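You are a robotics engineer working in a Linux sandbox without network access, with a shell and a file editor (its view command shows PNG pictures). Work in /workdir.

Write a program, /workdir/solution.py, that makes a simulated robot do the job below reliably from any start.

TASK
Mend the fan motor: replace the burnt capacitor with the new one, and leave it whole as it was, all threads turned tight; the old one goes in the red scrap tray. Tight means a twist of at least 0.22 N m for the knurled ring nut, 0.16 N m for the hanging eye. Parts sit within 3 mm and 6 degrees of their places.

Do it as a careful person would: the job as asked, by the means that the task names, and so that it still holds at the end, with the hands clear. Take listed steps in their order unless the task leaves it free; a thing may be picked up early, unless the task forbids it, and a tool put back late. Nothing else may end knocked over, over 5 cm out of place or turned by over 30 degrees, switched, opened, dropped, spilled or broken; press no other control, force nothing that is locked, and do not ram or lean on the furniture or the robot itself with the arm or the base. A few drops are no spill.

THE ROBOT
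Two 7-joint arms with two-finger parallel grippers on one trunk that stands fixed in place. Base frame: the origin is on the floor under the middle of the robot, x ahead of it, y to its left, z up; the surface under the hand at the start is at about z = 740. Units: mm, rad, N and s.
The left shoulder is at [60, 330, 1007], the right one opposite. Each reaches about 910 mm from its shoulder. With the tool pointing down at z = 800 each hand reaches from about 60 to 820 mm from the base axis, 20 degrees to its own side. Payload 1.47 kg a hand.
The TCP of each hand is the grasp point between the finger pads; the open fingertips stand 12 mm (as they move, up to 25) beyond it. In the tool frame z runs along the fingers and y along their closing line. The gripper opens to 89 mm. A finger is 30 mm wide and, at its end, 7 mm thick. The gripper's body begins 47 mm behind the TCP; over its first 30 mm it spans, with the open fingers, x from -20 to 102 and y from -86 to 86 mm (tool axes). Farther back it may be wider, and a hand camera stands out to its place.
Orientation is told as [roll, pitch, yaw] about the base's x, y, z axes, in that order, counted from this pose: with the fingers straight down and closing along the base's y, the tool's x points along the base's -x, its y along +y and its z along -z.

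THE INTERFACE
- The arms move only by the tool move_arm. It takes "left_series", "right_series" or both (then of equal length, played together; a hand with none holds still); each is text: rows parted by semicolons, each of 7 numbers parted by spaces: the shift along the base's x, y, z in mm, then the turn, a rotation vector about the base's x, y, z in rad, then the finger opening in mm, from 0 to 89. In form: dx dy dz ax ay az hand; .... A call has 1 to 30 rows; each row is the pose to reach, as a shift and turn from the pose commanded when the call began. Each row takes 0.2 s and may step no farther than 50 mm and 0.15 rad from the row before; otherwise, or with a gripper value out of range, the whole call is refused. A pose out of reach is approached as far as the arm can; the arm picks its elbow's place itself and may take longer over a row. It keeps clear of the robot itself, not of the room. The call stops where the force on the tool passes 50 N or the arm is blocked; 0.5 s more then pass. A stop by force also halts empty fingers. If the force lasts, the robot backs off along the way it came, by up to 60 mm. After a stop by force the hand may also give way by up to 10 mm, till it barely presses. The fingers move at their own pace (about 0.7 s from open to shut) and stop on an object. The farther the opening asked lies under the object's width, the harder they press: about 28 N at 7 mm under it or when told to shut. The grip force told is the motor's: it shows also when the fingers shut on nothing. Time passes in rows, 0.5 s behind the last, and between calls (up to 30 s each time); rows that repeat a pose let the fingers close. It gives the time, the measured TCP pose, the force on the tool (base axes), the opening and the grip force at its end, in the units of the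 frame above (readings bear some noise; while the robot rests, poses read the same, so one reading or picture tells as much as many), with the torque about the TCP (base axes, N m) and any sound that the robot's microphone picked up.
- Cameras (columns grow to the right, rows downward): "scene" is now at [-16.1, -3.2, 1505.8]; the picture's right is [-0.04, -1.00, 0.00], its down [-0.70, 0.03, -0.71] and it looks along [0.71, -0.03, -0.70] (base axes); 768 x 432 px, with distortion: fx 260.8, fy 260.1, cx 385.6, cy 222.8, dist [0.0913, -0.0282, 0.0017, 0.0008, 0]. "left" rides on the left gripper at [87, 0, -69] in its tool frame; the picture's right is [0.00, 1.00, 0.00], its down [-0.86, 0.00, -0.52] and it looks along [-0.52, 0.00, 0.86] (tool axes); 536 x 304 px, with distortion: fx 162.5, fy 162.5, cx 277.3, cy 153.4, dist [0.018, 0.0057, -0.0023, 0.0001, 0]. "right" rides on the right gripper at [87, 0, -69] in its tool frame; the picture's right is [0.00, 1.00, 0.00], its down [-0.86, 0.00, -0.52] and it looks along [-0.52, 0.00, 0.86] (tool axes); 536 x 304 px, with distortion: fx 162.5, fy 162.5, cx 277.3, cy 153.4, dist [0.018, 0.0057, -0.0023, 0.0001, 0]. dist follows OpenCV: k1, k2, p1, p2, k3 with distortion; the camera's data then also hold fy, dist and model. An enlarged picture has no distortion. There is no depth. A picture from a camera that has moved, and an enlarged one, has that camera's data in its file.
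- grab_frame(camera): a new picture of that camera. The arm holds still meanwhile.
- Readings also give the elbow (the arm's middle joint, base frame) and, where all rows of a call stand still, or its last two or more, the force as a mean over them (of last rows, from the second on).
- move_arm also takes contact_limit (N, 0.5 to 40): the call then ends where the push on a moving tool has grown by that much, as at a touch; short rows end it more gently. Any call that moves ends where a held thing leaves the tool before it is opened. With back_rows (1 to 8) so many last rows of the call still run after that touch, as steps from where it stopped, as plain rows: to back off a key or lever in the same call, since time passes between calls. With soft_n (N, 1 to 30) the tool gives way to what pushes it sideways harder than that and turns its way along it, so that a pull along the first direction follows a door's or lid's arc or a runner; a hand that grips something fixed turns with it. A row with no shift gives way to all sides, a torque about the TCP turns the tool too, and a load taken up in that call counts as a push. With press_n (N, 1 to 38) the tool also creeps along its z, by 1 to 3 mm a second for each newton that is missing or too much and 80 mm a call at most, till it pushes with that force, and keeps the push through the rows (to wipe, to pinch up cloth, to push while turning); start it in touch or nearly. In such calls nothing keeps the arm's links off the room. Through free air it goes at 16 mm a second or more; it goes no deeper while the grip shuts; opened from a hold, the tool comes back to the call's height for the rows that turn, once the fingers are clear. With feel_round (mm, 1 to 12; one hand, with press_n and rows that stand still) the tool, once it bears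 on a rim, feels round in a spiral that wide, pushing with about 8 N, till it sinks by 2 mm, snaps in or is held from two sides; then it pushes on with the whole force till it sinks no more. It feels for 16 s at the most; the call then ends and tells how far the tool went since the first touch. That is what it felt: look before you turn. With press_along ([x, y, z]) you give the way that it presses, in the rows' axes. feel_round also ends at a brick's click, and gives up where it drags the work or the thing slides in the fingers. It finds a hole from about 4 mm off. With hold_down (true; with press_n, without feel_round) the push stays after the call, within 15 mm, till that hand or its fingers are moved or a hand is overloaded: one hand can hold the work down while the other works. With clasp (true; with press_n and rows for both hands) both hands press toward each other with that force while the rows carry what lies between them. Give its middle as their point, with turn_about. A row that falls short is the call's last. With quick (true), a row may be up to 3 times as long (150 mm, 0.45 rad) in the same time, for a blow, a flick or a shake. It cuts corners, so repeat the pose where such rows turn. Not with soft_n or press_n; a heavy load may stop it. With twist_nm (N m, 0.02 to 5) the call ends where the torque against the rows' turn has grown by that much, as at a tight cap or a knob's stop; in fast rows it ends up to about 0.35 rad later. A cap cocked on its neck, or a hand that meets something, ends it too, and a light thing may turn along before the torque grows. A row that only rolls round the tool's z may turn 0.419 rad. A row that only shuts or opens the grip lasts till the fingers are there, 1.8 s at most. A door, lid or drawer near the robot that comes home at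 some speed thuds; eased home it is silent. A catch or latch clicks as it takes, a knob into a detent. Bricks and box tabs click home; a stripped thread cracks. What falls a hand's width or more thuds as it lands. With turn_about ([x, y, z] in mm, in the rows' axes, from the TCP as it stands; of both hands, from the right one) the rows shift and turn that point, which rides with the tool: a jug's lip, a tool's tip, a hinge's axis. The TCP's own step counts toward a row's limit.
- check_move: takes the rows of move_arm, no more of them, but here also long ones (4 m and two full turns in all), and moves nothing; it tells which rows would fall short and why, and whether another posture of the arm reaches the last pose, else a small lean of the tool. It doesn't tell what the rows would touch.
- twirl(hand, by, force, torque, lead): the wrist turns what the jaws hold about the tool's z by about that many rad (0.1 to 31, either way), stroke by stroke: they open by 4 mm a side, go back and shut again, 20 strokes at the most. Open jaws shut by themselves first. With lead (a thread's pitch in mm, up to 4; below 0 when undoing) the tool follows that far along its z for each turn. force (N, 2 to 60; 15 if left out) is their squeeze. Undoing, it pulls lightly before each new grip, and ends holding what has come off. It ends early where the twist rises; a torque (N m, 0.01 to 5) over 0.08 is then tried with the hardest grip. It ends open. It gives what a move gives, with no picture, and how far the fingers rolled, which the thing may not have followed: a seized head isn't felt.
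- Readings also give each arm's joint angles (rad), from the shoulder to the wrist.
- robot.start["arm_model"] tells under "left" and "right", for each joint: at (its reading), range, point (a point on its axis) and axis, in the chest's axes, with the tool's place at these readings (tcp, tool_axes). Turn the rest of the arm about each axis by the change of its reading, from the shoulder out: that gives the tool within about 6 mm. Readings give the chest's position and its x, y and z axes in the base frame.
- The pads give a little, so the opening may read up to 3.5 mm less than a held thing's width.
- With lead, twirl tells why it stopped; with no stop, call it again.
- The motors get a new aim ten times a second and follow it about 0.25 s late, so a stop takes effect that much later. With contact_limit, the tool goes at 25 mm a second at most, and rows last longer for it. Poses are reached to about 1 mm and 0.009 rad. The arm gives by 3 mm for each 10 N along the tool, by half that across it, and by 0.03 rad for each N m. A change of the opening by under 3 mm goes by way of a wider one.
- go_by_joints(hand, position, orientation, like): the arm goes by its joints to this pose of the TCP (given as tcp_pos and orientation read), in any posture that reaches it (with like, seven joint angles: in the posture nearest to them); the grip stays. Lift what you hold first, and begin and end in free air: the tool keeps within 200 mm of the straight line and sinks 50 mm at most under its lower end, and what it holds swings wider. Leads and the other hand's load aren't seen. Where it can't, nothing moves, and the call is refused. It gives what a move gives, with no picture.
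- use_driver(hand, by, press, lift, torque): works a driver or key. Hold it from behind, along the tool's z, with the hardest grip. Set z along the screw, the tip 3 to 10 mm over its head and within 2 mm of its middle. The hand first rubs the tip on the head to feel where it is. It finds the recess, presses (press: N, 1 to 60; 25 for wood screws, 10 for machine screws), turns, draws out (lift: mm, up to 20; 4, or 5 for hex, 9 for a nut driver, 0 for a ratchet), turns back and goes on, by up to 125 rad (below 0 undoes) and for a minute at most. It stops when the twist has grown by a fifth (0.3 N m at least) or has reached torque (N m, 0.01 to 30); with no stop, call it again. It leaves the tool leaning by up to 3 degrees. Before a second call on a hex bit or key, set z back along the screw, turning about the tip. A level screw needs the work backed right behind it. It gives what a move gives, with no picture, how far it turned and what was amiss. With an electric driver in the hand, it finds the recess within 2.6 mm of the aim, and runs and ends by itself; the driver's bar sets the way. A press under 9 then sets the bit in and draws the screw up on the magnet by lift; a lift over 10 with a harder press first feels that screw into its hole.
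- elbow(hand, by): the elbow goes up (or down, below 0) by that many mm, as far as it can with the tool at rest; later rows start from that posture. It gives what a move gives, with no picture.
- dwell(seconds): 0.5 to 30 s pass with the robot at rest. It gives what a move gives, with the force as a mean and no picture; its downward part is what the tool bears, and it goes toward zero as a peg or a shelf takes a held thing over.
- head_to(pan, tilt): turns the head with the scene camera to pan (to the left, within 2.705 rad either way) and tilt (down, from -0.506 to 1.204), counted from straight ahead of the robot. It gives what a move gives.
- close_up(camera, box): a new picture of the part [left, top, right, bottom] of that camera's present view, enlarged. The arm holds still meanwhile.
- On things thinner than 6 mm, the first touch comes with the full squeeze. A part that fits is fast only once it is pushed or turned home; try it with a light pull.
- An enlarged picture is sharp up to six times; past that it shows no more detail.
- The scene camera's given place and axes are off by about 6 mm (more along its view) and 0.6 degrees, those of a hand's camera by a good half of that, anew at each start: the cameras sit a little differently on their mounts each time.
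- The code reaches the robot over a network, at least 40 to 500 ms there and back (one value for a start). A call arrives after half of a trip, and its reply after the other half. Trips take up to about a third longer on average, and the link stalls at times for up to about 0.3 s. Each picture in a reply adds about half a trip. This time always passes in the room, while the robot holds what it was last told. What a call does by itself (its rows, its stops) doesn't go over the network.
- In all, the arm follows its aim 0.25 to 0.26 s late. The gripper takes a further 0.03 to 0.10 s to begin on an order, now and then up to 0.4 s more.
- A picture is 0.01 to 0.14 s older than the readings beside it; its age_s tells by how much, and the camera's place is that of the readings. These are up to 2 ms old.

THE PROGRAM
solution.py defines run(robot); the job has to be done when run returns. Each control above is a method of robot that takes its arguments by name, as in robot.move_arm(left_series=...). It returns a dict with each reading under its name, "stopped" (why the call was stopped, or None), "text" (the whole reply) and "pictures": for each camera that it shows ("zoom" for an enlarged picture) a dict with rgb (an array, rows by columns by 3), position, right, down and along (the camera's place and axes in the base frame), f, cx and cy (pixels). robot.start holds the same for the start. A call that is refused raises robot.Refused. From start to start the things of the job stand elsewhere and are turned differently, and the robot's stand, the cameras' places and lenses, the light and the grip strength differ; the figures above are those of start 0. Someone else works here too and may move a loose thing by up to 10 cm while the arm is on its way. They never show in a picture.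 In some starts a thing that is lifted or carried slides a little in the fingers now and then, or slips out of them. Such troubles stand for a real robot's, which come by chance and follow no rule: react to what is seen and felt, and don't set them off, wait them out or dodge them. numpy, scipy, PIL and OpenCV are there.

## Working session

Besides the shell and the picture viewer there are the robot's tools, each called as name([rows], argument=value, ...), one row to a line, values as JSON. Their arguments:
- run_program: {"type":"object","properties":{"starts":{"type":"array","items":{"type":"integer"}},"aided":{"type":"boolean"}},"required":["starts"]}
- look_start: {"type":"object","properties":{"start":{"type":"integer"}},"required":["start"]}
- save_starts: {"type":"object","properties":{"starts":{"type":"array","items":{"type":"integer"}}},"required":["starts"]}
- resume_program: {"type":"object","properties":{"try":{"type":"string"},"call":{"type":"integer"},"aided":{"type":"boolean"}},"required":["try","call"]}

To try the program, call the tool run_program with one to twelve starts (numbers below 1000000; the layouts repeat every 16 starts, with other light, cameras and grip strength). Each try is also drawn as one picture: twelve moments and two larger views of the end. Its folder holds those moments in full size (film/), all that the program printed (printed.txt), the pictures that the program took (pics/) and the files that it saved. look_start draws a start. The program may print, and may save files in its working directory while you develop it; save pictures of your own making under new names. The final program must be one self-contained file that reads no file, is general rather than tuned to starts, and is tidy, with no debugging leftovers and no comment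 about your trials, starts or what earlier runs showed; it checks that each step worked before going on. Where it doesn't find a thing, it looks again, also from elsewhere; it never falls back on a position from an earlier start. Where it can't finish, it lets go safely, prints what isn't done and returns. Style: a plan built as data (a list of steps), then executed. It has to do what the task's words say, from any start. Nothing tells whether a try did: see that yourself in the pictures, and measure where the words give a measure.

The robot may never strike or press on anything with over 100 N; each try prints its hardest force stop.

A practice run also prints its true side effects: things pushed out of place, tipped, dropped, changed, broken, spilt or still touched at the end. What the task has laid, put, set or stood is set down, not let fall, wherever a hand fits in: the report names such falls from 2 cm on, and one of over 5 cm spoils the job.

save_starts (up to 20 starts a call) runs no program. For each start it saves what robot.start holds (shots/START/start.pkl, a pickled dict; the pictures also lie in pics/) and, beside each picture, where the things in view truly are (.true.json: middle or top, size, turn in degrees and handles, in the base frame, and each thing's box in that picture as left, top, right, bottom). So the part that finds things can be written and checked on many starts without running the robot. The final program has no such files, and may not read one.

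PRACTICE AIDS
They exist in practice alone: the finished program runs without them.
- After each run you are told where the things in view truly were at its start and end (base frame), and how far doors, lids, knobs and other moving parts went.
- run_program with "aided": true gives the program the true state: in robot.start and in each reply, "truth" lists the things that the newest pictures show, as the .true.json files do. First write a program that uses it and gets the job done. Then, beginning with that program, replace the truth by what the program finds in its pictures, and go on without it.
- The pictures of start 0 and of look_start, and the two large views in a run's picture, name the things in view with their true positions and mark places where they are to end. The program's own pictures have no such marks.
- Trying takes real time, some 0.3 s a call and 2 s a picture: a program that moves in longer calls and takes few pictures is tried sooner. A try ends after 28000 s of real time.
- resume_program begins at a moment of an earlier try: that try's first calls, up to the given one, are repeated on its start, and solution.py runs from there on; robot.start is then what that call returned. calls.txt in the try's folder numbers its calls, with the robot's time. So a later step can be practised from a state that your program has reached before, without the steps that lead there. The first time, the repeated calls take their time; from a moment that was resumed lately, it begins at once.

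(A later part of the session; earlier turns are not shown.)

```bash
cd /workdir && cat src/20_parts.py src/30_sight.py
```

```text
# ---------------------------------------------------------------- the things

def block(x, y, z):
    return np.array(list(itertools.product(x, y, z)), float)


def turned(*profile):
    """A round body about z, from (radius, height) pairs."""
    angles = np.arange(32) * math.pi / 16
    return np.array([(r * math.cos(a), r * math.sin(a), z) for r, z in profile for a in angles])


def ring(radius, wire, height):
    """A ring in the x-z plane, as a chain of convex pieces."""
    section = turned((wire, 0.0))[::2] + [radius, 0, 0]
    sections = [section @ rot_y(a).T + height * UP for a in np.arange(17) * math.pi / 8]
    return [np.vstack(pair) for pair in zip(sections, sections[1:])]


def ball(middle, radius):
    return np.asarray(middle) + radius * np.vstack([np.eye(3), -np.eye(3)])


def diameters(height, width):
    return tuple((height, rot_z(angle) @ Y, width) for angle in np.arange(12) * math.pi / 12)


@dataclass(frozen=True, eq=False)
class Part:
    """A loose thing. Its frame: origin in the middle of its foot, z up, y along the fingers' closing line."""
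    name: str
    pieces: list         # its shape, as convex clouds of points
    tint: str
    period: float        # the turn about z after which it is the same again
    toppled: tuple = ()  # the turns about x and y (degrees) by which it can lie otherwise than upright
    pinches: tuple = ()  # where fingers can hold it: height, closing line, width; the first is used on the motor
    grip: float = 0.0    # on the motor: the TCP over its foot,
    opening: float = 0.0  # and the opening of the fingers round it
    seat: tuple = ()     # its foot on the motor: from the shaft, and over the table
    way_out: tuple = ()  # from the seat: toward the shoulder, and up
    pitch: float = 0.0   # of its thread
    tight: float = 0.0   # N m

    @cached_property
    def points(self):
        return np.vstack(self.pieces)

    @cached_property
    def height(self):
        return self.points[:, 2].max()

    @cached_property
    def middle(self):
        return self.height / 2 * UP

    @cached_property
    def radius(self):
        return np.linalg.norm(self.points - self.middle, axis=1).max()

    @property
    def width(self):
        return self.pinches[0][2]

    def resting(self, axes, place):
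        """Its pose with these axes when it rests with its middle over a place."""
        return Pose(place - [*(axes @ self.middle)[:2], (self.points @ axes[2]).min()], axes)

    def ways_to_rest(self, place):
        """Poses in which it may rest at a place, in steps of 15 degrees."""
        poses = [self.resting(rot_z(yaw), place) for yaw in np.arange(0, self.period - 0.01, ROUND)]
        for angles in self.toppled:
            axes = turn(np.radians([*angles, 0]))
            poses += [self.resting(rot_z(yaw) @ axes, place) for yaw in np.arange(24) * ROUND]
        return poses


ROUND = math.pi / 12
CAPACITOR = dict(pieces=[block((-9, 9), (-19, 19), (0, 28))], pinches=((16, Y, 38), (16, X, 18), (14, UP, 28)),
                 grip=35, opening=54, seat=(-31, 66), way_out=((0, 24),))
EYE = Part("hanging eye", [turned((11, 0), (11, 16)), *ring(15, 4, 32)], "steel", math.pi,
           toppled=((102, 0),), pinches=((32, Y, 8), (32, X, 38)),
           grip=44, opening=55, seat=(0, 154), way_out=((0, 26),), pitch=1.25, tight=0.16)
NUT = Part("ring nut", [turned((18, 0), (18, 12))], "brass", ROUND,
           toppled=((0, 90),), pinches=diameters(6, 36) + ((6, UP, 12),),
           grip=25.7, opening=52, seat=(0, 138), way_out=((0, 42),), pitch=1.5, tight=0.22)
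CANOPY = Part("canopy", [turned((59.5, 0), (59.5, 28), (52, 44), (20, 58)), turned((19.75, 50), (19.75, 76))], "cream", ROUND,
              toppled=((0, 90), (0, 135)), pinches=diameters(68, 39.5),
              grip=83, opening=58, seat=(0, 62), way_out=((0, 50), (30, 88), (32, 120)))
CLIP = Part("clip", [block((-6, 6), (-26, 26), (29, 32)), block((-6, 6), (-26, -23.3), (0, 32)),
                     block((-6, 6), (23.3, 26), (0, 32))], "orange", math.pi,
            toppled=((0, 90), (0, 180), (90, 0)), pinches=((20, Y, 52), (30, X, 12)),
            grip=36, opening=66, seat=(-31, 66), way_out=((0, 42),))
OLD = Part("burnt capacitor", tint="burnt", period=math.pi, toppled=((0, 90), (90, 0)), **CAPACITOR)
NEW = Part("new capacitor", tint="blue", period=2 * math.pi, toppled=((0, 90), (90, 0), (0, 180)), **CAPACITOR)
TRAY = Part("scrap tray", [block((-47, 47), (-62, 62), (0, 4)),
                           *(block((45 * side, 50 * side), (-60, 60), (2, 30)) for side in (-1, 1)),
                           *(block((-45, 45), (60 * side, 65 * side), (2, 30)) for side in (-1, 1))], "red", math.pi)

# Patches on the new capacitor's top: the middle and the ends of the large line of print, and the blanks beside the small one.
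PRINT = [block(np.linspace(*x, 6), np.outer((-1, 1), np.linspace(*y, 8)).ravel(), (28,))[None]
         for x, y in (((0, 6), (0, 11)), ((2, 6), (12, 15.5)), ((-6, -2), (12, 15.5)))]

BOARD_HEIGHT, HOUSING_HEIGHT, TRAY_FLOOR = 13.0, 62.0, 4.0
BOARD = [block((-100, 100), (-110, 110), (0, BOARD_HEIGHT)), block((-12, 12), (-128, 128), (0, 8))]
HOUSING = [turned((91, 0), (91, HOUSING_HEIGHT)),
           *(block((80, 110), (-17, 17), (0, 34)) @ rot_z(k * 2 * math.pi / 3) for k in range(3))]
FITTINGS = [turned((9, 0), (9, 168)), block((-44, -18), (-23, 23), (0, 74))]  # the shaft and the socket
VENT_COUNT, VENT_RADIUS = 24, 67.5
LEAFLET_SLOPE, LEAFLET_HEIGHT = 2.8, 270.0


# ---------------------------------------------------------------- seeing

def ramp(value, low, high):
    return np.clip((value - low) / (high - low), 0.0, 1.0)


def band(value, low, high, soft):
    return np.minimum(ramp(value, low - soft, low + soft), ramp(value, high + soft, high - soft))


# Each tint as a membership of 0..1, from log(R/G), log(B/G) and log(brightness), all relative to the table's grey.
TINTS = {
    "grey": lambda r, b, v: band(r, -0.14, 0.10, 0.02) * band(b, -0.12, 0.10, 0.02) * ramp(v, -1.0, -0.8),
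    "cream": lambda r, b, v: band(r - b, 0.085, 0.45, 0.03) * ramp(v, -0.5, -0.3),
    "wood": lambda r, b, v: band(r, 0.22, 0.55, 0.04) * band(b, -0.7, -0.2, 0.04),
    "blue": lambda r, b, v: ramp(b - r, 0.3, 0.7),
    "red": lambda r, b, v: ramp(r, 0.5, 0.8) * ramp(b, -0.45, -0.25),
    "orange": lambda r, b, v: ramp(r, 0.35, 0.6) * ramp(b, -0.3, -0.6),
    "brass": lambda r, b, v: band(r, -0.15, 0.42, 0.06) * ramp(b, -0.45, -0.8),
    "burnt": lambda r, b, v: band(r, 0.06, 0.62 + 0.25 * ramp(v, -0.4, -0.8), 0.05) * ramp(r - b, 0.15, 0.3) * ramp(v, 0.6, -0.4) ** 0.5,
    "steel": lambda r, b, v: band(r - b, -0.2, 0.45, 0.1),
    "black": lambda r, b, v: band(r - b, -0.25, 0.25, 0.05) * ramp(v, -0.6, -0.8),
}


class View:
    """A picture without distortion and the camera that took it."""

    def __init__(self, picture, pos, axes, grey):
        self.rgb = picture["rgb"].astype(np.float32)
        self.f, self.centre = picture["f"], np.array([picture["cx"], picture["cy"]])
        self.pos, self.axes, self.grey = pos, axes, grey

    def shrunk(self, factor):
        rgb = cv2.resize(self.rgb, None, fx=factor, fy=factor, interpolation=cv2.INTER_AREA)
        cx, cy = (self.centre + 0.5) * factor - 0.5
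        return View(dict(rgb=rgb, f=self.f * factor, cx=cx, cy=cy), self.pos, self.axes, self.grey)

    def project(self, points):
        local = (np.asarray(points, float) - self.pos) @ self.axes
        return local[..., :2] / np.maximum(local[..., 2:], 1.0) * self.f + self.centre

    def on_level(self, pixels, z):
        flat = (np.asarray(pixels, float) - self.centre) / self.f
        rays = np.concatenate([flat, np.ones_like(flat[..., :1])], -1) @ self.axes.T
        return self.pos + rays * (z - self.pos[2]) / np.minimum(rays[..., 2:], -1e-3)

    @cached_property
    def smooth(self):
        return cv2.GaussianBlur(self.rgb, (0, 0), 0.9)

    @cached_property
    def slopes(self):
        """The steepness of the colours, and its direction as the cosine and sine of the doubled angle."""
        logs = np.log(self.smooth + 25)
        dx, dy = cv2.Sobel(logs, -1, 1, 0) / 8, cv2.Sobel(logs, -1, 0, 1) / 8
        power = (dx * dx + dy * dy).mean(2) + 1e-12
        return np.sqrt(power), (dx * dx - dy * dy).mean(2) / power, 2 * (dx * dy).mean(2) / power

    def tint(self, name, scale=1.0):
        """How much each pixel has a tint. Steel is told from the table by its sheen, which needs the pixels per mm."""
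        red, green, blue = np.moveaxis(np.log((self.smooth + 4) / (self.grey + 4)), -1, 0)
        share = TINTS[name](red - green, blue - green, np.maximum(red, np.maximum(green, blue)))
        if name == "steel":
            sheen = cv2.morphologyEx(green, cv2.MORPH_GRADIENT, np.ones((2 * round(1.5 * scale) + 1,) * 2))
            share = share * (0.3 + 0.5 * ramp(sheen, 0.08, 0.25))
        return share.astype(np.float32)

    def sample(self, image, points):
        """What the image shows at a grid of points."""
        pixels = self.project(points).astype(np.float32)
        return cv2.remap(image, pixels[..., 0], pixels[..., 1], cv2.INTER_LINEAR)


def axes_of(picture):
    return np.column_stack([picture["right"], picture["down"], picture["along"]])


class Camera:
    """Takes enlarged pictures of places in the room."""

    def __init__(self, robot, name):
        self.robot, self.name = robot, name
        self.whole = robot.start["pictures"][name]
        self.size = np.array(self.whole["rgb"].shape[1::-1])
        self.pose = Pose(np.array(self.whole["position"]), axes_of(self.whole))
        self.grey = np.full(3, 128.0, np.float32)

    def expected_pose(self):
        return self.pose

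    def true_pose(self, picture):
        self.pose = Pose(np.array(picture["position"]), axes_of(picture))
        return self.pose

    def look(self, points=None):
        """A picture that takes in the points, or all that the camera sees."""
        low, high = np.zeros(2), self.size
        if points is not None:
            pose = self.expected_pose()
            pixels = View(self.whole, pose.pos, pose.axes, self.grey).project(points)
            low, high = pixels.min(0), pixels.max(0)
        span = self.size * np.clip(((high - low) / self.size).max(), 1 / 6, 1)
        corner = np.clip((low + high - span) / 2, 0, self.size - span)
        box = [int(round(v)) for v in (*corner, *(corner + span))]
        self.picture = self.robot.close_up(camera=self.name, box=box)["pictures"]["zoom"]
        pose = self.true_pose(self.picture)
        return View(self.picture, pose.pos, pose.axes, self.grey)

    def learn_grey(self, view, points):
        """Takes the table's colour from where the picture shows these points of it."""
        pixels = np.round(view.project(points)).astype(int)
        pixels = pixels[((pixels >= 0) & (pixels < view.rgb.shape[1::-1])).all(1)]
        colours = view.rgb[pixels[:, 1], pixels[:, 0]]
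        colours = colours[(np.ptp(colours, axis=1) < 0.25 * colours.max(1)) & (colours.max(1) > 55)]
        if len(colours) > 30:
            self.grey = view.grey = np.median(colours, axis=0)


class HandCamera(Camera):
    """A camera on a hand. Its error on the mount (shift and turn, in its own axes) is found from the motor's vents."""

    def __init__(self, robot, hand):
        super().__init__(robot, hand.side)
        self.hand = hand
        self.mount = hand.pose.inverse() @ self.pose
        self.error = np.zeros(6)

    def expected_pose(self):
        return self.hand.pose @ self.mount

    def true_pose(self, picture):
        return self.pose_with(self.error, self.hand.pos, axes_of(picture))

    def pose_with(self, error, tcp, axes):
        return Pose(tcp + axes @ (self.mount.pos @ self.mount.axes + error[:3]), axes @ turn(error[3:]))


def find_vents(view, near, level):
    """The pixels of the motor's vents that are in full sight, and the middle of their circle."""
    light = view.rgb.mean(2)
    around = cv2.morphologyEx(cv2.GaussianBlur(light, (0, 0), 1), cv2.MORPH_CLOSE, np.ones((15, 15)))
    count, labels, stats, middles = cv2.connectedComponentsWithStats((light < 0.58 * around).astype(np.uint8))
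    pixels = []
    for k in range(1, count):
        if 12 <= stats[k, cv2.CC_STAT_AREA] <= 400:
            spot = view.on_level(np.argwhere(labels == k)[:, ::-1], level)[:, :2]
            narrow, long = np.sqrt(12 * np.abs(np.linalg.eigvalsh(np.cov(spot.T))))
            if 6.0 < long < 7.8 and 1.8 < narrow < 3.8:
                pixels.append(middles[k])
    if len(pixels) < 6:
        return np.zeros((0, 2)), None
    pixels = np.array(pixels)
    spots = view.on_level(pixels, level)[:, :2]
    middles = near[:2] + np.array(list(itertools.product(range(-60, 61), repeat=2)))
    misses = np.abs(np.linalg.norm(spots - middles[:, None], axis=2) - VENT_RADIUS)
    best = np.argmin(np.minimum(misses, 4).sum(1))
    pixels = pixels[misses[best] < 3.5]
    return (pixels, middles[best]) if len(pixels) >= 6 else (np.zeros((0, 2)), None)


def calibrate(camera, sightings, motor):
    """Fits the motor's foot and the camera's error to sightings (picture, TCP, vent pixels)."""
    def misses(x):
        spots = []
        for picture, tcp, pixels in sightings:
            pose = camera.pose_with(x[3:], tcp, axes_of(picture))
            spots.append(View(picture, pose.pos, pose.axes, None).on_level(pixels, x[2] + HOUSING_HEIGHT) - x[:3])
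        spots = np.vstack(spots)
        phases = np.exp(1j * VENT_COUNT * np.arctan2(spots[:, 1], spots[:, 0]))
        return np.r_[np.hypot(spots[:, 0], spots[:, 1]) - VENT_RADIUS,
                     np.angle(phases / phases.sum()) / VENT_COUNT * VENT_RADIUS,
                     (x[2] - motor[2]) / 3, x[3:6] / 30, x[6:] / 0.06]
    fit = least_squares(misses, np.r_[motor, np.zeros(6)], loss="soft_l1", f_scale=0.2, x_scale=[1] * 6 + [0.01] * 3)
    if np.median(np.abs(fit.fun)) > 0.3:
        raise Trouble("the views of the motor do not agree")
    camera.error = fit.x[3:]
    return fit.x[:3]
```

```bash
cd /workdir && cat src/35_match.py src/40_bench.py
```

```text
# ---------------------------------------------------------------- fitting shapes to pictures

FREE = np.diag([1, 1, 1, 0.04, 0.04, 0.04])  # steps of a pose: a shift, and a turn about the part's middle
ON_TABLE = FREE[[0, 1, 5]]


@dataclass(frozen=True)
class Match:
    pose: Pose
    score: float
    outline: float  # the share of the outline that lies on edges
    fill: float     # the share of the inside that has the part's colour

    @property
    def good(self):
        return self.outline > 0.42 and self.fill > 0.35 and self.outline + self.fill > 1.05


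class Evidence:
    """What a picture says for a part: its colour inside a silhouette, and edges along the outline."""
    PAD = 200

    def __init__(self, view, part, near):
        self.view, self.part = view, part
        self.scale = view.f / np.linalg.norm(near - view.pos)
        self.size = self.scale * np.prod(np.ptp(part.points, axis=0)) ** (1 / 3)
        steep, cosine, sine = view.slopes
        faint = max(0.008, 3 * np.percentile(steep, 30))
        ridge = (steep / cv2.dilate(steep, np.ones((5, 5)))) ** 2 * steep ** 2 / (steep ** 2 + faint ** 2)
        black = view.tint("black")
        seen = 1 - cv2.erode(black, np.ones((3, 3)))
        colour = (2 * view.tint(part.tint, self.scale) - 1) * (1 - black)
        layers = np.dstack([colour, ridge * cosine * seen, ridge * sine * seen, seen])
        self.layers = np.pad(layers.astype(np.float32), ((self.PAD,) * 2, (self.PAD,) * 2, (0, 0)))

    def template(self, pose):
        """The silhouette's corner in the layers, and the weights of its pixels."""
        outlines = [self.view.project(pose.carry(piece)) for piece in self.part.pieces]
        corner = np.floor(np.vstack(outlines).min(0)).astype(int) - 3
        size = np.minimum(np.ceil(np.vstack(outlines).max(0)).astype(int) + 4 - corner, 600)
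        mask = np.zeros(size[::-1] * 3, np.uint8)
        for outline in outlines:
            cv2.fillConvexPoly(mask, cv2.convexHull(np.int32(((outline - corner) * 3 + 1) * 8)), 255, shift=3)
        mask = cv2.GaussianBlur(cv2.resize(mask, tuple(size), interpolation=cv2.INTER_AREA) / np.float32(255), (3, 3), 0.6)
        dx, dy = cv2.Sobel(mask, -1, 1, 0) / 8, cv2.Sobel(mask, -1, 0, 1) / 8
        steep = np.hypot(dx, dy) + 1e-6
        edge = np.dstack([(dx * dx - dy * dy) / steep, 2 * dx * dy / steep, -0.2 * steep]) / np.float32(1.5 * self.size)
        return corner + self.PAD, np.dstack([mask / np.float32(self.size ** 2), edge])

    def window(self, corner, size):
        if (corner < 0).any() or (corner + size > self.layers.shape[1::-1]).any():
            return np.zeros((*size[::-1], 4), np.float32)
        return self.layers[corner[1]:corner[1] + size[1], corner[0]:corner[0] + size[0]]

    def judge(self, pose):
        """The score of a pose, and the shares of its outline and its inside that the picture bears out."""
        corner, weights = self.template(pose)
        layers = self.window(corner, np.array(weights.shape[1::-1]))
        colour, cosine, sine, length = np.einsum("ijk,ijk->k", layers, weights)
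        area = np.einsum("ij,ij", layers[..., 3], weights[..., 0])
        length = min(length, 0.5 * weights[..., 3].sum())
        return (colour + cosine + sine + length + self.lettering(pose), (cosine + sine) / (-3 * length),
                (1 + colour / max(area, 1e-6)) / 2)

    def lettering(self, pose):
        """How well the print on the new capacitor's top fits a pose."""
        if self.part is not NEW or pose.axes[:, 2] @ unit(self.view.pos - pose.carry(NEW.height * UP)) < 0.25:
            return 0.0
        colour = self.layers[self.PAD:, self.PAD:, 0]
        middle, ends, blank = ((1 - self.view.sample(colour, pose.carry(patch)).mean()) / 2 for patch in PRINT)
        return middle - 0.2 + ends - blank

    def slide(self, pose, reach):
        """Slides a pose on its level to where it fits best."""
        corner, weights = self.template(pose)
        span = min(int(reach * self.scale) + 1, self.PAD // 2)
        layers = self.window(corner - span, np.array(weights.shape[1::-1]) + 2 * span)
        shift = np.array(cv2.minMaxLoc(cv2.matchTemplate(layers, weights, cv2.TM_CCORR))[3]) - span
        middle = pose.carry(self.part.middle)
        return pose.shifted(self.view.on_level(self.view.project(middle) + shift, middle[2]) - middle)


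class Matcher:
    """Fits a part to one or more pictures."""

    def __init__(self, views, part, near):
        self.part = part
        self.fine = [Evidence(view, part, near) for view in views]
        self.coarse = [Evidence(e.view.shrunk(min(1.0, 40 / e.size)), part, near) for e in self.fine]

    def judge(self, pose, evidence=None):
        return Match(pose, *np.mean([e.judge(pose) for e in evidence or self.fine], axis=0))

    def climb(self, pose, moves, evidence):
        """The best match near a pose, by the allowed moves."""
        middle = pose.carry(self.part.middle)

        def moved(x):
            shift, swing = np.split(x @ moves * 2.5 / evidence[0].scale, 2)
            return Pose(middle + shift + turn(swing) @ (pose.pos - middle), turn(swing) @ pose.axes)
        simplex = np.vstack([np.zeros(len(moves)), np.eye(len(moves))]) - 1 / (len(moves) + 1)
        best = minimize(lambda x: 0.001 * x @ x - self.judge(moved(x), evidence).score, simplex[0], method="Nelder-Mead",
                        options=dict(initial_simplex=simplex, xatol=0.08, fatol=1.0, maxfev=15 * len(moves) ** 2))
        return self.judge(moved(best.x), evidence)

    def fit(self, guesses, reach, moves=ON_TABLE):
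        """The best match, from coarse to fine, starting from several guesses."""
        def best(matches, count):
            return sorted(matches, key=lambda match: -match.score)[:count]
        guesses = [self.coarse[0].slide(guess, reach) if reach else guess for guess in guesses]
        matches = best((self.judge(guess, self.coarse) for guess in guesses), 6)
        matches = best((self.climb(match.pose, moves, self.coarse) for match in matches), 3)
        return best((self.climb(match.pose, moves, self.fine) for match in matches), 1)[0]


# ---------------------------------------------------------------- the bench

CELL = 5.0


class Bench:
    """What is known of the table: where it is free, and where the motor, the leaflet and the loose things are."""

    def __init__(self):
        self.level = 740.0
        self.grid = np.stack(np.meshgrid(np.arange(150, 1100, CELL), np.arange(-700, 800, CELL), indexing="ij"), -1)
        self.free = np.zeros(self.grid.shape[:2], bool)
        self.top = np.zeros(self.grid.shape[:2], bool)
        self.leaflet = np.zeros(self.grid.shape[:2], np.float32)
        self.motor = None
        self.poses = {}

    def cells(self, height=0.0):
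        return np.dstack([self.grid, np.full(self.grid.shape[:2], self.level + height)])

    def lookup(self, chart, points):
        index = np.round((points[..., :2] - self.grid[0, 0]) / CELL).astype(int)
        index = np.clip(index, 0, np.array(chart.shape) - 1)
        return chart[index[..., 0], index[..., 1]]

    def chart(self, view):
        """Finds the table top, the motor and the leaflet in a picture from the head."""
        def largest(mask):
            count, labels, stats, _ = cv2.connectedComponentsWithStats(mask.astype(np.uint8))
            return labels == 1 + np.argmax(stats[1:, cv2.CC_STAT_AREA]) if count > 1 else mask

        def hull(mask):
            filled = np.zeros(mask.shape, np.uint8)
            if mask.any():
                cv2.fillConvexPoly(filled, cv2.convexHull(cv2.findNonZero(mask.astype(np.uint8))), 1)
            return filled > 0

        def opened(mask, size=3):
            return cv2.morphologyEx(mask.astype(np.uint8), cv2.MORPH_OPEN, np.ones((size, size))) > 0

        plain = view.tint("grey") * (view.slopes[0] < 0.025)
        self.free = largest(opened(view.from_above(plain, self.cells()) > 0.5))
        self.top = hull(self.free)
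        radii = np.hypot(*np.mgrid[-26:27, -26:27]) * CELL
        housing, board = np.float32(radii < 80), np.float32((radii > 85) & (radii < 125))
        cream = cv2.filter2D(view.from_above(view.tint("cream"), self.cells(VENT_HEIGHT)), -1, housing / housing.sum())
        wood = cv2.filter2D(view.from_above(view.tint("wood"), self.cells(MOTOR_STEPS[0][1])), -1, board / board.sum())
        likeness = cream * wood * self.top
        if likeness.max() < 0.08:
            raise Trouble("the motor is not in sight")
        self.motor = upright(self.cells()[likeness == likeness.max()][0])
        outline = view.on_level(view.project(self.motor.carry(turned((120, 0), (120, 62), (80, 120), (35, 215)))), self.level)
        behind_motor = np.zeros(self.free.shape, np.uint8)
        cv2.fillConvexPoly(behind_motor, cv2.convexHull(np.int32((outline[:, 1::-1] - self.grid[0, 0, ::-1]) / CELL)), 1)
        loose = cv2.dilate(view.from_above(view.tint("red") + view.tint("blue"), self.cells()), np.ones((7, 7))) > 0.5
        rest = self.top & ~self.free & ~loose & (behind_motor == 0)
        count, labels, stats, _ = cv2.connectedComponentsWithStats(np.uint8(opened(rest, 7)))
        depth = np.cumsum(hull((labels > 0) & (stats[labels, cv2.CC_STAT_AREA] * CELL ** 2 > 100 ** 2)), axis=0) * CELL
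        self.leaflet = np.minimum(LEAFLET_SLOPE * depth, LEAFLET_HEIGHT).astype(np.float32)

    def seat(self, part):
        return self.motor @ upright([part.seat[0], 0.0, part.seat[1]])

    def columns(self, skip=()):
        """Everything on the table as upright cylinders: x, y, radius, top."""
        found = [(*self.motor.pos[:2], radius, self.level + height) for radius, height in MOTOR_STEPS]
        for part, pose in self.poses.items():
            if part not in skip:
                for piece in part.pieces:
                    points = pose.carry(piece)
                    middle = points[:, :2].mean(0)
                    found.append((*middle, np.linalg.norm(points[:, :2] - middle, axis=1).max(), points[:, 2].max()))
        return np.array(found)

    def overlap(self, points, margin, skip=()):
        """How far a cloud of points (or each of several) must rise to be clear of all that is within a margin of it."""
        columns = self.columns(skip)
        over = np.linalg.norm(points[..., None, :2] - columns[:, :2], axis=-1) < columns[:, 2] + margin
        tops = np.where(over, columns[:, 3], self.level).max(-1)
        reach = 2 * math.ceil(margin / CELL) + 1
        leaflet = self.level + self.lookup(cv2.dilate(self.leaflet, np.ones((reach, reach))), points)
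        return (np.maximum(tops, leaflet) - points[..., 2]).max(-1)

    def room(self, skip=()):
        """For each cell, how far it is from the table's edge and from all that stands on the table."""
        room = cv2.distanceTransform(self.free.astype(np.uint8), cv2.DIST_L2, 5) * CELL
        for x, y, radius, _ in self.columns(skip):
            room = np.minimum(room, np.linalg.norm(self.grid - [x, y], axis=-1) - radius)
        return room
```

```bash
cd /workdir && cat src/50_job.py dev/aided.py dev/log.py
```

```text
# ---------------------------------------------------------------- the work

REST = np.array([270.0, 540.0, 1150.0])
TRAVEL_GAP = 16.0


def upper_corners(values):
    """The indices of the corners of the upper hull of evenly spaced values."""
    corners = []
    for k, value in enumerate(values):
        while len(corners) > 1:
            a, b = corners[-2:]
            if values[b] > values[a] + (value - values[a]) * (b - a) / (k - a) + 1:
                break
            corners.pop()
        corners.append(k)
    return corners


def ball(middle, radius):
    return np.asarray(middle) + radius * np.vstack([np.eye(3), -np.eye(3)])


@dataclass(frozen=True)
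class Grasp:
    hand: Hand
    tool: Pose      # in the part's frame
    width: float
    opening: float


class Job:
    def __init__(self, robot):
        self.robot = robot
        self.left, self.right = Hand(robot, "left"), Hand(robot, "right")
        self.head = Camera(robot, "scene")
        self.cameras = {hand: HandCamera(robot, hand) for hand in (self.left, self.right)}
        self.bench = Bench()
        self.seated = {EYE, NUT, CANOPY, CLIP, OLD}
        self.working = None

    # ------------------------------------------------------------ getting about

    def rest_pose(self, hand):
        pos = REST * [1, hand.sign, 1]
        return tool_pose(pos, hand.bearing(pos) + math.pi + np.clip(hand.wrist_roll, -2.0, 2.0))

    def rest(self):
        """Takes the working hand up and aside."""
        if self.working:
            self.travel(self.working, self.rest_pose(self.working))
            self.working = None

    def travel(self, hand, goal):
        """Takes a hand to a pose, over whatever stands in the way."""
        if self.working is not hand:
            self.rest()
            self.working = hand
        way, _ = hand.way_to(goal)
        poses, outline = [way(t) for t in np.linspace(0, 1, 31)], hand.outline()
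        lifts = np.maximum(self.bench.overlap(np.array([pose.carry(outline) for pose in poses]), 14) + TRAVEL_GAP, 0)
        stops = [poses[k].shifted(lifts[k] * UP) for k in upper_corners(lifts) if 0 < k < 30 or lifts[k] > 3]
        for stop in stops + [goal]:
            arrived = hand.go(stop)
            if hand.stopped:
                hand.stay(4)
                raise Trouble(f"the {hand.side} hand was stopped on its way")
        if not arrived:
            raise Trouble(f"the {hand.side} hand cannot reach its goal")

    def fits(self, hand, tool, opening, margin, skip=()):
        return hand.reaches(tool) and self.bench.overlap(tool.carry(hand_points(opening)), margin, skip) < -0.5

    # ------------------------------------------------------------ looking

    def survey(self):
        for hand in (self.left, self.right):
            hand.go(self.rest_pose(hand))
        self.robot.head_to(pan=0.0, tilt=0.8)
        self.head.look()
        view = self.head.look(block((260, 1050), (-480, 620), (self.bench.level,)))
        self.head.learn_grey(view, self.bench.cells()[20:130:3, 60:220:3].reshape(-1, 3))
        self.bench.chart(view)
        self.place_seated()
        self.first_guess(view)

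    def place_seated(self):
        self.bench.poses.update({part: self.bench.seat(part) for part in self.seated})

    def measure_motor(self):
        hand, camera, bench = self.left, self.cameras[self.left], self.bench
        hand.grip = 89.0
        sightings, views = [], []
        for roll, lean in ((-2.4, 0.0), (-1.6, -0.3), (-0.8, 0.0), (0.0, 0.4), (0.8, 0.0), (1.6, 0.3), (2.4, 0.0)):
            foot = bench.motor.pos
            inward = unit((hand.shoulder - foot) * [1, 1, 0])
            tool = tool_pose(foot + 240 * UP + 45 * inward, hand.bearing(foot) + math.pi + roll, lean)
            self.travel(hand, tool.shifted(-tool.axes[:, 2] * [120, 120, 0]))
            view = camera.look(turned((95 if sightings else 130, VENT_HEIGHT)) + foot)
            pixels, middle = find_vents(view, foot, bench.level + VENT_HEIGHT)
            if middle is not None:
                sightings.append((camera.picture, hand.pos, pixels))
                bench.motor = upright([*middle, bench.level])
                self.place_seated()
        if len(sightings) < 5:
            raise Trouble("the motor's vents are not in sight")
        foot = calibrate(camera, sightings, bench.motor.pos)
        bench.motor, bench.level = upright(foot), foot[2]
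        self.place_seated()

    def aim_at(self, hand, part, pose):
        return self.cameras[hand].look(ball(pose.carry(part.height / 2 * UP), max(part.radius, part.height / 2) + 18))

    def viewpoint(self, target, distance, skip=()):
        """A hand and a pose of it from which its camera looks at a point."""
        for hand in sorted((self.left, self.right), key=lambda h: h is not self.working):
            mount = self.cameras[hand].mount
            for lean, swing in itertools.product((0.0, 0.3, 0.55), sorted(np.arange(-6, 6) * math.pi / 6, key=abs)):
                tool = tool_pose([0, 0, 0], hand.pose.yaw + swing, lean)
                tool = tool.shifted(target - (tool @ mount).carry(distance * UP))
                sight = np.linspace(target + 3 * UP, (tool @ mount).pos, 20)
                if self.fits(hand, tool.shifted(-TRAVEL_GAP * UP), 89, 14) and self.bench.overlap(sight, 10, skip) < 15:
                    return hand, tool
        raise Trouble("no hand can look there")

    def locate(self, part):
        target = self.bench.poses[part].carry(part.height / 2 * UP)
        hand, tool = self.viewpoint(target, 220, [part])
        hand.grip = 89.0
        self.travel(hand, tool)
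        self.see_resting(hand, part, wide=True)

    # ------------------------------------------------------------ on the table

    def plain_grasps(self, hand, part):
        """The grasps with which a part goes on to the motor, the deeper ones first."""
        yaws = sorted(np.arange(0, 2 * math.pi - 0.01, part.period), key=lambda yaw: abs(wrap(yaw)))
        return [Grasp(hand, tool_pose((part.grip + less) * UP, yaw), part.width, part.opening)
                for less in ((0, 5) if part.seat[0] else (0,)) for yaw in yaws]

    def any_grasps(self, part):
        for lean, hand in itertools.product((0.0, 0.2, -0.2, 0.4, -0.4), (self.left, self.right)):
            for yaw in np.arange(0, 2 * math.pi - 0.01, min(part.period, math.pi if part is EYE else math.pi / 2)):
                width = np.ptp(part.points @ rot_z(yaw)[:, 1]) if part.seat[0] else part.width
                tip = max(part.grip - 24, 15 * math.sin(abs(lean)) + 1.5)
                tool = tool_pose(tip * UP, yaw, lean)
                yield Grasp(hand, tool.shifted(-24 * tool.axes[:, 2]), width, width + 24)

    def choose(self, part, grasps, pose=None):
        pose, grasps = pose or self.bench.poses[part], list(grasps)
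        for margin in (12, 4):
            for grasp in grasps:
                if self.fits(grasp.hand, pose @ grasp.tool, grasp.opening, margin, [part]):
                    return grasp

    def close_on(self, hand, part, width, pose):
        hand.set_grip(0.0)
        if not width - 4.5 < hand.opening < width + 2.5:
            raise Trouble(f"the fingers missed the {part.name}")
        hand.load, hand.load_width = part, width
        hand.hold = hand.pose.inverse() @ pose
        hand.hold.pos[1] = 0.0
        self.bench.poses.pop(part, None)

    def let_go(self, hand, pose):
        part, hand.load = hand.load, None
        self.bench.poses[part] = pose
        hand.set_grip(max(hand.load_width + 14, part.opening if part is EYE else 0))

    def pick(self, part, grasp):
        hand, bench = grasp.hand, self.bench
        hand.grip = grasp.opening
        for _ in range(3):
            before = bench.poses[part]
            tool = before @ grasp.tool
            self.travel(hand, tool.shifted((before.pos[2] + part.height + 58 - tool.pos[2]) * UP))
            self.see_resting(hand, part)
            if np.linalg.norm(bench.poses[part].pos - before.pos) < 8:
                break
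        pose = bench.poses[part]
        tool = pose @ grasp.tool
        above = tool.shifted((pose.pos[2] + part.height + 28 - tool.pos[2]) * UP)
        hand.go(above)
        hand.settle(above)
        if not hand.go(tool, step=5, contact_limit=8) and hand.pos[2] > tool.pos[2] + 2:
            raise Trouble(f"the fingers met something beside the {part.name}")
        hand.settle(tool)
        self.close_on(hand, part, grasp.width, pose)
        hand.shift(22 * UP, step=8)
        self.see_held(hand, "lifted")

    def set_down(self, hand, pose):
        part, tool = hand.load, pose @ hand.hold.inverse()
        self.travel(hand, tool.shifted(20 * UP))
        self.see_held(hand, "before down")
        if not hand.lower(26):
            raise Trouble(f"the {part.name} found nothing to stand on")
        self.let_go(hand, pose.shifted((hand.pos - tool.pos) * [1, 1, 0]))

    def spot_for(self, hand, near, taker):
        """A free place for the held part near a point, from where the taker can pick it up."""
        part, bench = hand.load, self.bench
        cells = bench.cells()[::3, ::3][bench.room()[::3, ::3] > part.radius + 55]
        yaw = (hand.pose @ hand.hold).yaw
        for cell in cells[np.argsort(np.linalg.norm(cells[:, :2] - near[:2], axis=1))]:
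            if all(260 < np.linalg.norm((cell - h.shoulder)[:2]) < 640 for h in (hand, taker)):
                for swing in sorted(np.arange(-6, 6) * math.pi / 6, key=abs):
                    pose = upright(cell, yaw + swing)
                    grasps = [g for g in self.plain_grasps(taker, part) if abs(taker.roll_for(pose @ g.tool)) < 2.2]
                    if self.fits(hand, pose @ hand.hold.inverse(), part.opening + 10, 15) and self.choose(part, grasps, pose):
                        return pose
        raise Trouble(f"there is no room for the {part.name}")

    def park(self):
        self.set_down(self.left, self.spot_for(self.left, self.bench.motor.pos, self.left))

    def fetch(self, part, hand):
        """Gets a part into a hand, by way of a better place on the table if need be."""
        for _ in range(3):
            grasp = self.choose(part, self.plain_grasps(hand, part))
            if grasp:
                return self.pick(part, grasp)
            grasp = self.choose(part, self.any_grasps(part))
            if not grasp:
                break
            near = self.bench.poses[part].pos
            self.pick(part, grasp)
            self.set_down(grasp.hand, self.spot_for(grasp.hand, near, hand))
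        raise Trouble(f"the {part.name} is out of reach")

    def tray_place(self, hand, hold):
        tray = self.bench.poses[TRAY]
        for lean, inward in itertools.product((0.0, 0.2, 0.4), (0, 15)):
            for yaw in sorted(tray.yaw + np.arange(4) * math.pi / 2, key=lambda yaw: abs(wrap(yaw - hand.pose.yaw))):
                pose = upright(tray.pos + TRAY_FLOOR * UP + inward * unit((hand.shoulder - tray.pos) * [1, 1, 0]), yaw)
                outward = np.cross(tray.pos - hand.shoulder, UP)
                pose = Pose(pose.pos + 12 * lean * UP, turn(lean * unit(outward)) @ pose.axes)
                if self.fits(hand, pose @ hold.inverse(), OLD.opening, 10, [TRAY, OLD]):
                    return lean, pose
        return math.inf, None

    def scrap(self):
        hold = tool_pose(OLD.grip * UP, 0).inverse()
        hand = min((self.left, self.right), key=lambda h: self.tray_place(h, hold)[0])
        if hand is not self.left:
            self.set_down(self.left, self.spot_for(self.left, (self.bench.poses[TRAY].pos + self.bench.motor.pos) / 2, hand))
            self.fetch(OLD, hand)
        _, pose = self.tray_place(hand, hand.hold)
        self.travel(hand, (pose @ hand.hold.inverse()).shifted(90 * UP))
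        self.see_resting(hand, TRAY)
        _, pose = self.tray_place(hand, hand.hold)
        self.set_down(hand, pose)
        hand.shift(90 * UP)
        self.see_resting(hand, OLD)

    # ------------------------------------------------------------ on the motor

    def way_out(self, part):
        inward = unit((self.left.shoulder - self.bench.motor.pos) * [1, 1, 0])
        return [aside * inward + up * UP for aside, up in part.way_out]

    def approach(self, part, yaw):
        """Brings the open fingers round a part on the motor."""
        hand = self.left
        hand.grip = part.opening
        seat = self.bench.poses[part]
        tool = tool_pose(seat.pos + part.grip * UP, yaw)
        above = tool.shifted((part.height - part.grip + 32) * UP)
        self.travel(hand, above)
        hand.settle(above)
        if not hand.go(tool, step=5, contact_limit=8):
            raise Trouble(f"the fingers met something beside the {part.name}")
        hand.settle(tool)
        return tool

    def lift_out(self, part, tool):
        hand = self.left
        self.seated.discard(part)
        for offset in self.way_out(part):
            hand.go(Pose(tool.pos + offset, hand.pose.axes), step=10)
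            if hand.stopped:
                hand.stay(4)
                raise Trouble(f"the {part.name} does not come off")
        self.see_held(hand, "out")

    def comes_up(self, hand):
        """Tries a light pull; tells whether the held part follows."""
        height = hand.pos[2]
        hand.shift(6 * UP, step=2, contact_limit=6)
        return hand.pos[2] > height + 3

    def regrip(self, hand, part, pos, direction):
        """Opens, rolls back as far as the wrist allows and grips the part on the shaft again."""
        back = -direction * part.period * math.floor((direction * hand.wrist_roll + ROLL_LIMIT + 0.1) / part.period)
        yaw = hand.pose.yaw + back
        hand.load = None
        hand.set_grip(part.opening)
        hand.roll(back)
        hand.settle(tool_pose(pos, yaw), tries=2)
        self.close_on(hand, part, part.width, upright(pos - part.grip * UP, yaw))

    def unscrew(self, part):
        hand, pose = self.left, self.bench.poses[part]
        if part is EYE:
            self.see_seated(EYE)
            pose = self.bench.poses[part]
        yaws = pose.yaw + np.arange(0, 2 * math.pi, part.period)
        rolls = np.array([hand.roll_for(tool_pose(pose.pos, yaw)) for yaw in yaws])
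        tool = self.approach(part, yaws[np.argmin(np.where(rolls < -2.2, math.inf, rolls))])
        self.close_on(hand, part, part.width, upright(pose.pos, tool.yaw))
        pos = tool.pos
        for _ in range(16):
            angle = ROLL_LIMIT - hand.wrist_roll
            rise = part.pitch * angle / (2 * math.pi)
            hand.roll(angle, rise, soft_n=2)
            pos = pos + rise * UP
            if self.comes_up(hand):
                return self.lift_out(part, tool)
            self.regrip(hand, part, pos, 1)
        raise Trouble(f"the {part.name} does not come off")

    def pull_off(self, part):
        hand = self.left
        if part is CLIP:
            self.see_seated(CLIP)
        pose = self.bench.poses[part]
        tool = self.approach(part, pose.yaw if part.seat[0] else hand.bearing(pose.pos) + math.pi - 2.0)
        self.close_on(hand, part, part.width, pose)
        hand.shift(9 * UP, step=1.5)
        self.lift_out(part, tool)

    def bring_over(self, part):
        """Brings the held part over its seat and gives the tool's pose for the part seated."""
        hand, seat = self.left, self.bench.seat(part)
        goals = [seat.spun(k * part.period) @ hand.hold.inverse() for k in range(round(2 * math.pi / part.period))]
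        if part.pitch:
            goal = max((g for g in goals if hand.roll_for(g) < 2.1), key=hand.roll_for)
        elif part is CANOPY:
            goal = goals[0]
        else:
            goal = min(goals, key=lambda g: abs(wrap(g.yaw - seat.yaw)))
        offsets = self.way_out(part)[::-1]
        self.travel(hand, goal.shifted(offsets[0] + 6 * UP))
        self.see_held(hand, "over")
        for offset in offsets:
            hand.go(goal.shifted(offset), step=6, contact_limit=5)
        hand.settle(goal.shifted(offsets[-1]), within=0.4)
        return goal

    def press_home(self, part, force):
        """Presses on a part's top with the fingertips; gives how far it stands over its seat."""
        hand = self.left
        opening = 0.0 if part is EYE else 8.0 if part.seat[0] else 22.0
        top = self.bench.seat(part).pos + (part.height + fingertip(opening)) * UP
        hand.go(Pose(top + 12 * UP, hand.pose.axes))
        hand.set_grip(opening)
        hand.lower(20)
        hand.stay(6, press_n=force)
        excess = hand.pos[2] - top[2]
        hand.shift(20 * UP)
        return excess

    def plug_in(self, part):
        hand = self.left
        self.fetch(part, hand)
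        goal = self.bring_over(part)
        hand.lower(hand.pos[2] - goal.pos[2] + 3)
        force = 6 if part is CANOPY else 18
        hand.stay(10, press_n=force, soft_n=3)
        self.see_held(hand, "in")
        self.let_go(hand, self.bench.seat(part))
        excess = self.press_home(part, force)
        self.note("excess", part.name, excess)
        if abs(excess) > 2:
            raise Trouble(f"the {part.name} is not home")
        self.seated.add(part)

    def screw_on(self, part):
        hand = self.left
        self.fetch(part, hand)
        goal = self.bring_over(part)
        hand.lower(hand.pos[2] - goal.pos[2])
        self.see_held(hand, "in")
        lowest = self.bench.seat(part).pos + (part.grip + 1.5) * UP
        for stroke in range(18):
            hand.roll(-ROLL_LIMIT - hand.wrist_roll, step=0.3, press_n=4, soft_n=2, twist_nm=0.1)
            if hand.stopped:
                break
            if stroke == 0 and part is NUT or stroke == 1 and part is EYE:
                self.note("caught", not self.comes_up(hand))
            self.regrip(hand, part, np.array([*lowest[:2], max(hand.pos[2], lowest[2])]), -1)
        twists = []
        for _ in range(24):
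            if hand.wrist_roll < -ROLL_LIMIT:
                self.regrip(hand, part, lowest, -1)
            hand.roll(-0.05, rest=3)
            twists.append(hand.twist)
            if hand.twist > 0.55 or np.mean(twists[-3:]) > 1.5 * part.tight:
                break
        self.note("twists", part.name, twists)
        self.let_go(hand, self.bench.seat(part).spun(hand.pose.yaw - self.bench.motor.yaw))
        self.note("excess", part.name, self.press_home(part, 4))
        self.seated.add(part)


PLAN = [
    (Job.survey,), (Job.measure_motor,),
    (Job.unscrew, EYE), (Job.park,), (Job.unscrew, NUT), (Job.park,),
    (Job.pull_off, CANOPY), (Job.park,), (Job.pull_off, CLIP), (Job.park,),
    (Job.pull_off, OLD), (Job.scrap,), (Job.locate, NEW), (Job.plug_in, NEW), (Job.plug_in, CLIP), (Job.plug_in, CANOPY),
    (Job.screw_on, NUT), (Job.screw_on, EYE), (Job.rest,),
]

TRUE = {EYE: 'hanging eye', NUT: 'knurled ring nut', CANOPY: 'canopy', CLIP: 'clip', OLD: 'burnt', NEW: 'new capacitor', TRAY: 'fan scrap tray'}
def true_entry(part):
    for k, t in LOG.truth.items():
        if TRUE[part] in k or (part is OLD and 'old' in k): return t
def true_pose(part):
    t = true_entry(part)
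    pos = np.array(t['top']) - [0, 0, 4] if part is TRAY else np.array([*t['centre'][:2], t['foot_top_z'][0]])
    return upright(pos, math.radians(t['yaw'] + (180 if part is EYE else 90)))
class Aided(Job):
    def note(self, *a): LOG.say(*a)
    def first_guess(self, view):
        LOG.say('motor', self.bench.motor.pos)
        for part in (NEW, TRAY): self.bench.poses[part] = true_pose(part)
    def see_resting(self, hand, part, wide=False):
        guess = self.bench.poses[part]
        LOG.tag = 'rest ' + part.name; LOG.extra = dict(guess=(guess.pos, guess.axes), error=self.cameras[hand].error)
        self.aim_at(hand, part, guess)
        t = true_entry(part); pose = true_pose(part)
        LOG.say('rest', part.name, 'moved', np.round(pose.pos - guess.pos, 1), round(math.degrees(wrap(pose.yaw - guess.yaw))), t.get('tilt'))
        if np.linalg.norm(pose.pos - guess.pos) < 1.0 and part is not NEW: pose = Pose(guess.pos, guess.axes)
        if part.period < 1: pose = Pose(pose.pos, guess.axes)
        self.bench.poses[part] = pose
        LOG.tag = ''
    def see_held(self, hand, when):
        part = hand.load; guess = hand.pose @ hand.hold
        LOG.tag = 'held ' + part.name; LOG.extra = dict(guess=(guess.pos, guess.axes), error=self.cameras[hand].error, when=when)
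        self.aim_at(hand, part, guess)
        t = true_entry(part); mid = guess.carry(part.height / 2 * UP)
        LOG.say('held', part.name, when, 'off(tool)', np.round((t['centre'] - mid) @ hand.pose.axes, 1), 'tilt', t['tilt'])
        LOG.tag = ''
    def see_seated(self, part):
        hand = self.left; seat = self.bench.seat(part)
        hand.grip = 89.0
        self.travel(hand, tool_pose(self.bench.motor.pos + [-25, 8, 255 if part is EYE else 215], 0.5))
        LOG.tag = 'seat ' + part.name; LOG.extra = dict(guess=(seat.pos, seat.axes), error=self.cameras[hand].error)
        if part is EYE:
            self.aim_at(hand, part, seat); self.bench.poses[EYE] = seat.spun(true_pose(EYE).yaw)
        else:
            self.cameras[hand].look(turned((60, 80)) + self.bench.motor.pos)
        LOG.tag = ''

def run(robot):
    job = Aided(robot)
    for step, *args in PLAN:
        LOG.say('=====', step.__name__, *[a.name for a in args]); LOG.tag = step.__name__
        try:
            step(job, *args)
        except Trouble as e:
            LOG.say('TROUBLE', e); print('TROUBLE in', step.__name__, *[a.name for a in args], ':', e)
            LOG.tag = 'trouble'; job.cameras[job.working].look(); job.head.look(ball(job.working.pos * [1, 1, 0] + [0, 0, 780], 250))
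            LOG.say([(k, t.get('centre'), t.get('tilt')) for k, t in LOG.truth.items()])
            return
        if step is Job.measure_motor: LOG.say('motor', job.bench.motor.pos, job.cameras[job.left].error)
    print('done')

import pickle, traceback
class Logged:
    """Dev harness: logs every call to a file."""
    def __init__(self, robot):
        self._r = robot; self.start = robot.start; self.Refused = robot.Refused
        self._f = open('log.txt', 'w'); self._n = 0; self.truth = {}; self.records = []; self.last = robot.start
        self._note(robot.start)
    def _note(self, r):
        for t in r.get('truth', []) or []: self.truth[t['name']] = t
    def say(self, *a):
        print('   #', *a, file=self._f, flush=True)
    def __getattr__(self, name):
        fn = getattr(self._r, name)
        def call(**kw):
            self._n += 1
            try: r = fn(**kw)
            except Exception as e:
                print(self._n, name, 'REFUSED', e, file=self._f, flush=True); raise
            s = 'right' if ('right_series' in kw or kw.get('hand') == 'right') else 'left'
            k2 = {k: v for k, v in kw.items() if not k.endswith('_series')}
            rows = kw.get(s + '_series', '').split(';')
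            last = ' '.join(f'{float(v):.3g}' for v in rows[-1].split())
            if s + '_tcp_pos' in r:
                self.last = r
                print(f"{self._n} t={r['time']} {s[0]} {name if name != 'move_arm' else ''}[{len(rows)}: {last}]{k2 or ''} p={r[s+'_tcp_pos']} o={r[s+'_orientation']} F={r[s+'_wrist_force']} T={r[s+'_ft_torque']} op={r[s+'_opening']} j7={r[s+'_joint angles'][6]:.2f}",
                      ('STOP ' + r['stopped'][:90].replace('(left hand): ', '').replace('stopped in ', '').replace('the force on the tool ', '')[:48]) if r['stopped'] else '',
                      [l[:160] for l in r['text'].split('\n') if not l.startswith(('left', 'right', 'chest', 'head', 'time', 'stop'))] or '', file=self._f, flush=True)
            else:
                print(self._n, name, last, k2, r['text'][:200] if name == 'check_move' else '', file=self._f, flush=True)
            if r.get('pictures'):
                self._note(r)
                for key, p in r['pictures'].items():
                    self.records.append(dict(n=self._n, tag=getattr(self, 'tag', ''), camera=kw.get('camera'), pic={k: v for k, v in p.items()}, truth=r.get('truth'), extra=getattr(self, 'extra', None),
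                        state={k: v for k, v in self.last.items() if k.startswith(('left', 'right', 'time'))}))
            return r
        return call
    tag = ''; extra = None
    def close(self):
        self._f.close()
        for rec in self.records:
            rec['pic']['png'] = cv2.imencode('.png', rec['pic'].pop('rgb'))[1]
        pickle.dump(self.records, open('records.pkl', 'wb'))

_run = run
def run(robot):
    global LOG
    LOG = Logged(robot)
    try:
        _run(LOG)
    except Exception:
        LOG.say(traceback.format_exc()); print(traceback.format_exc()[-300:])
    finally:
        LOG.close()
```

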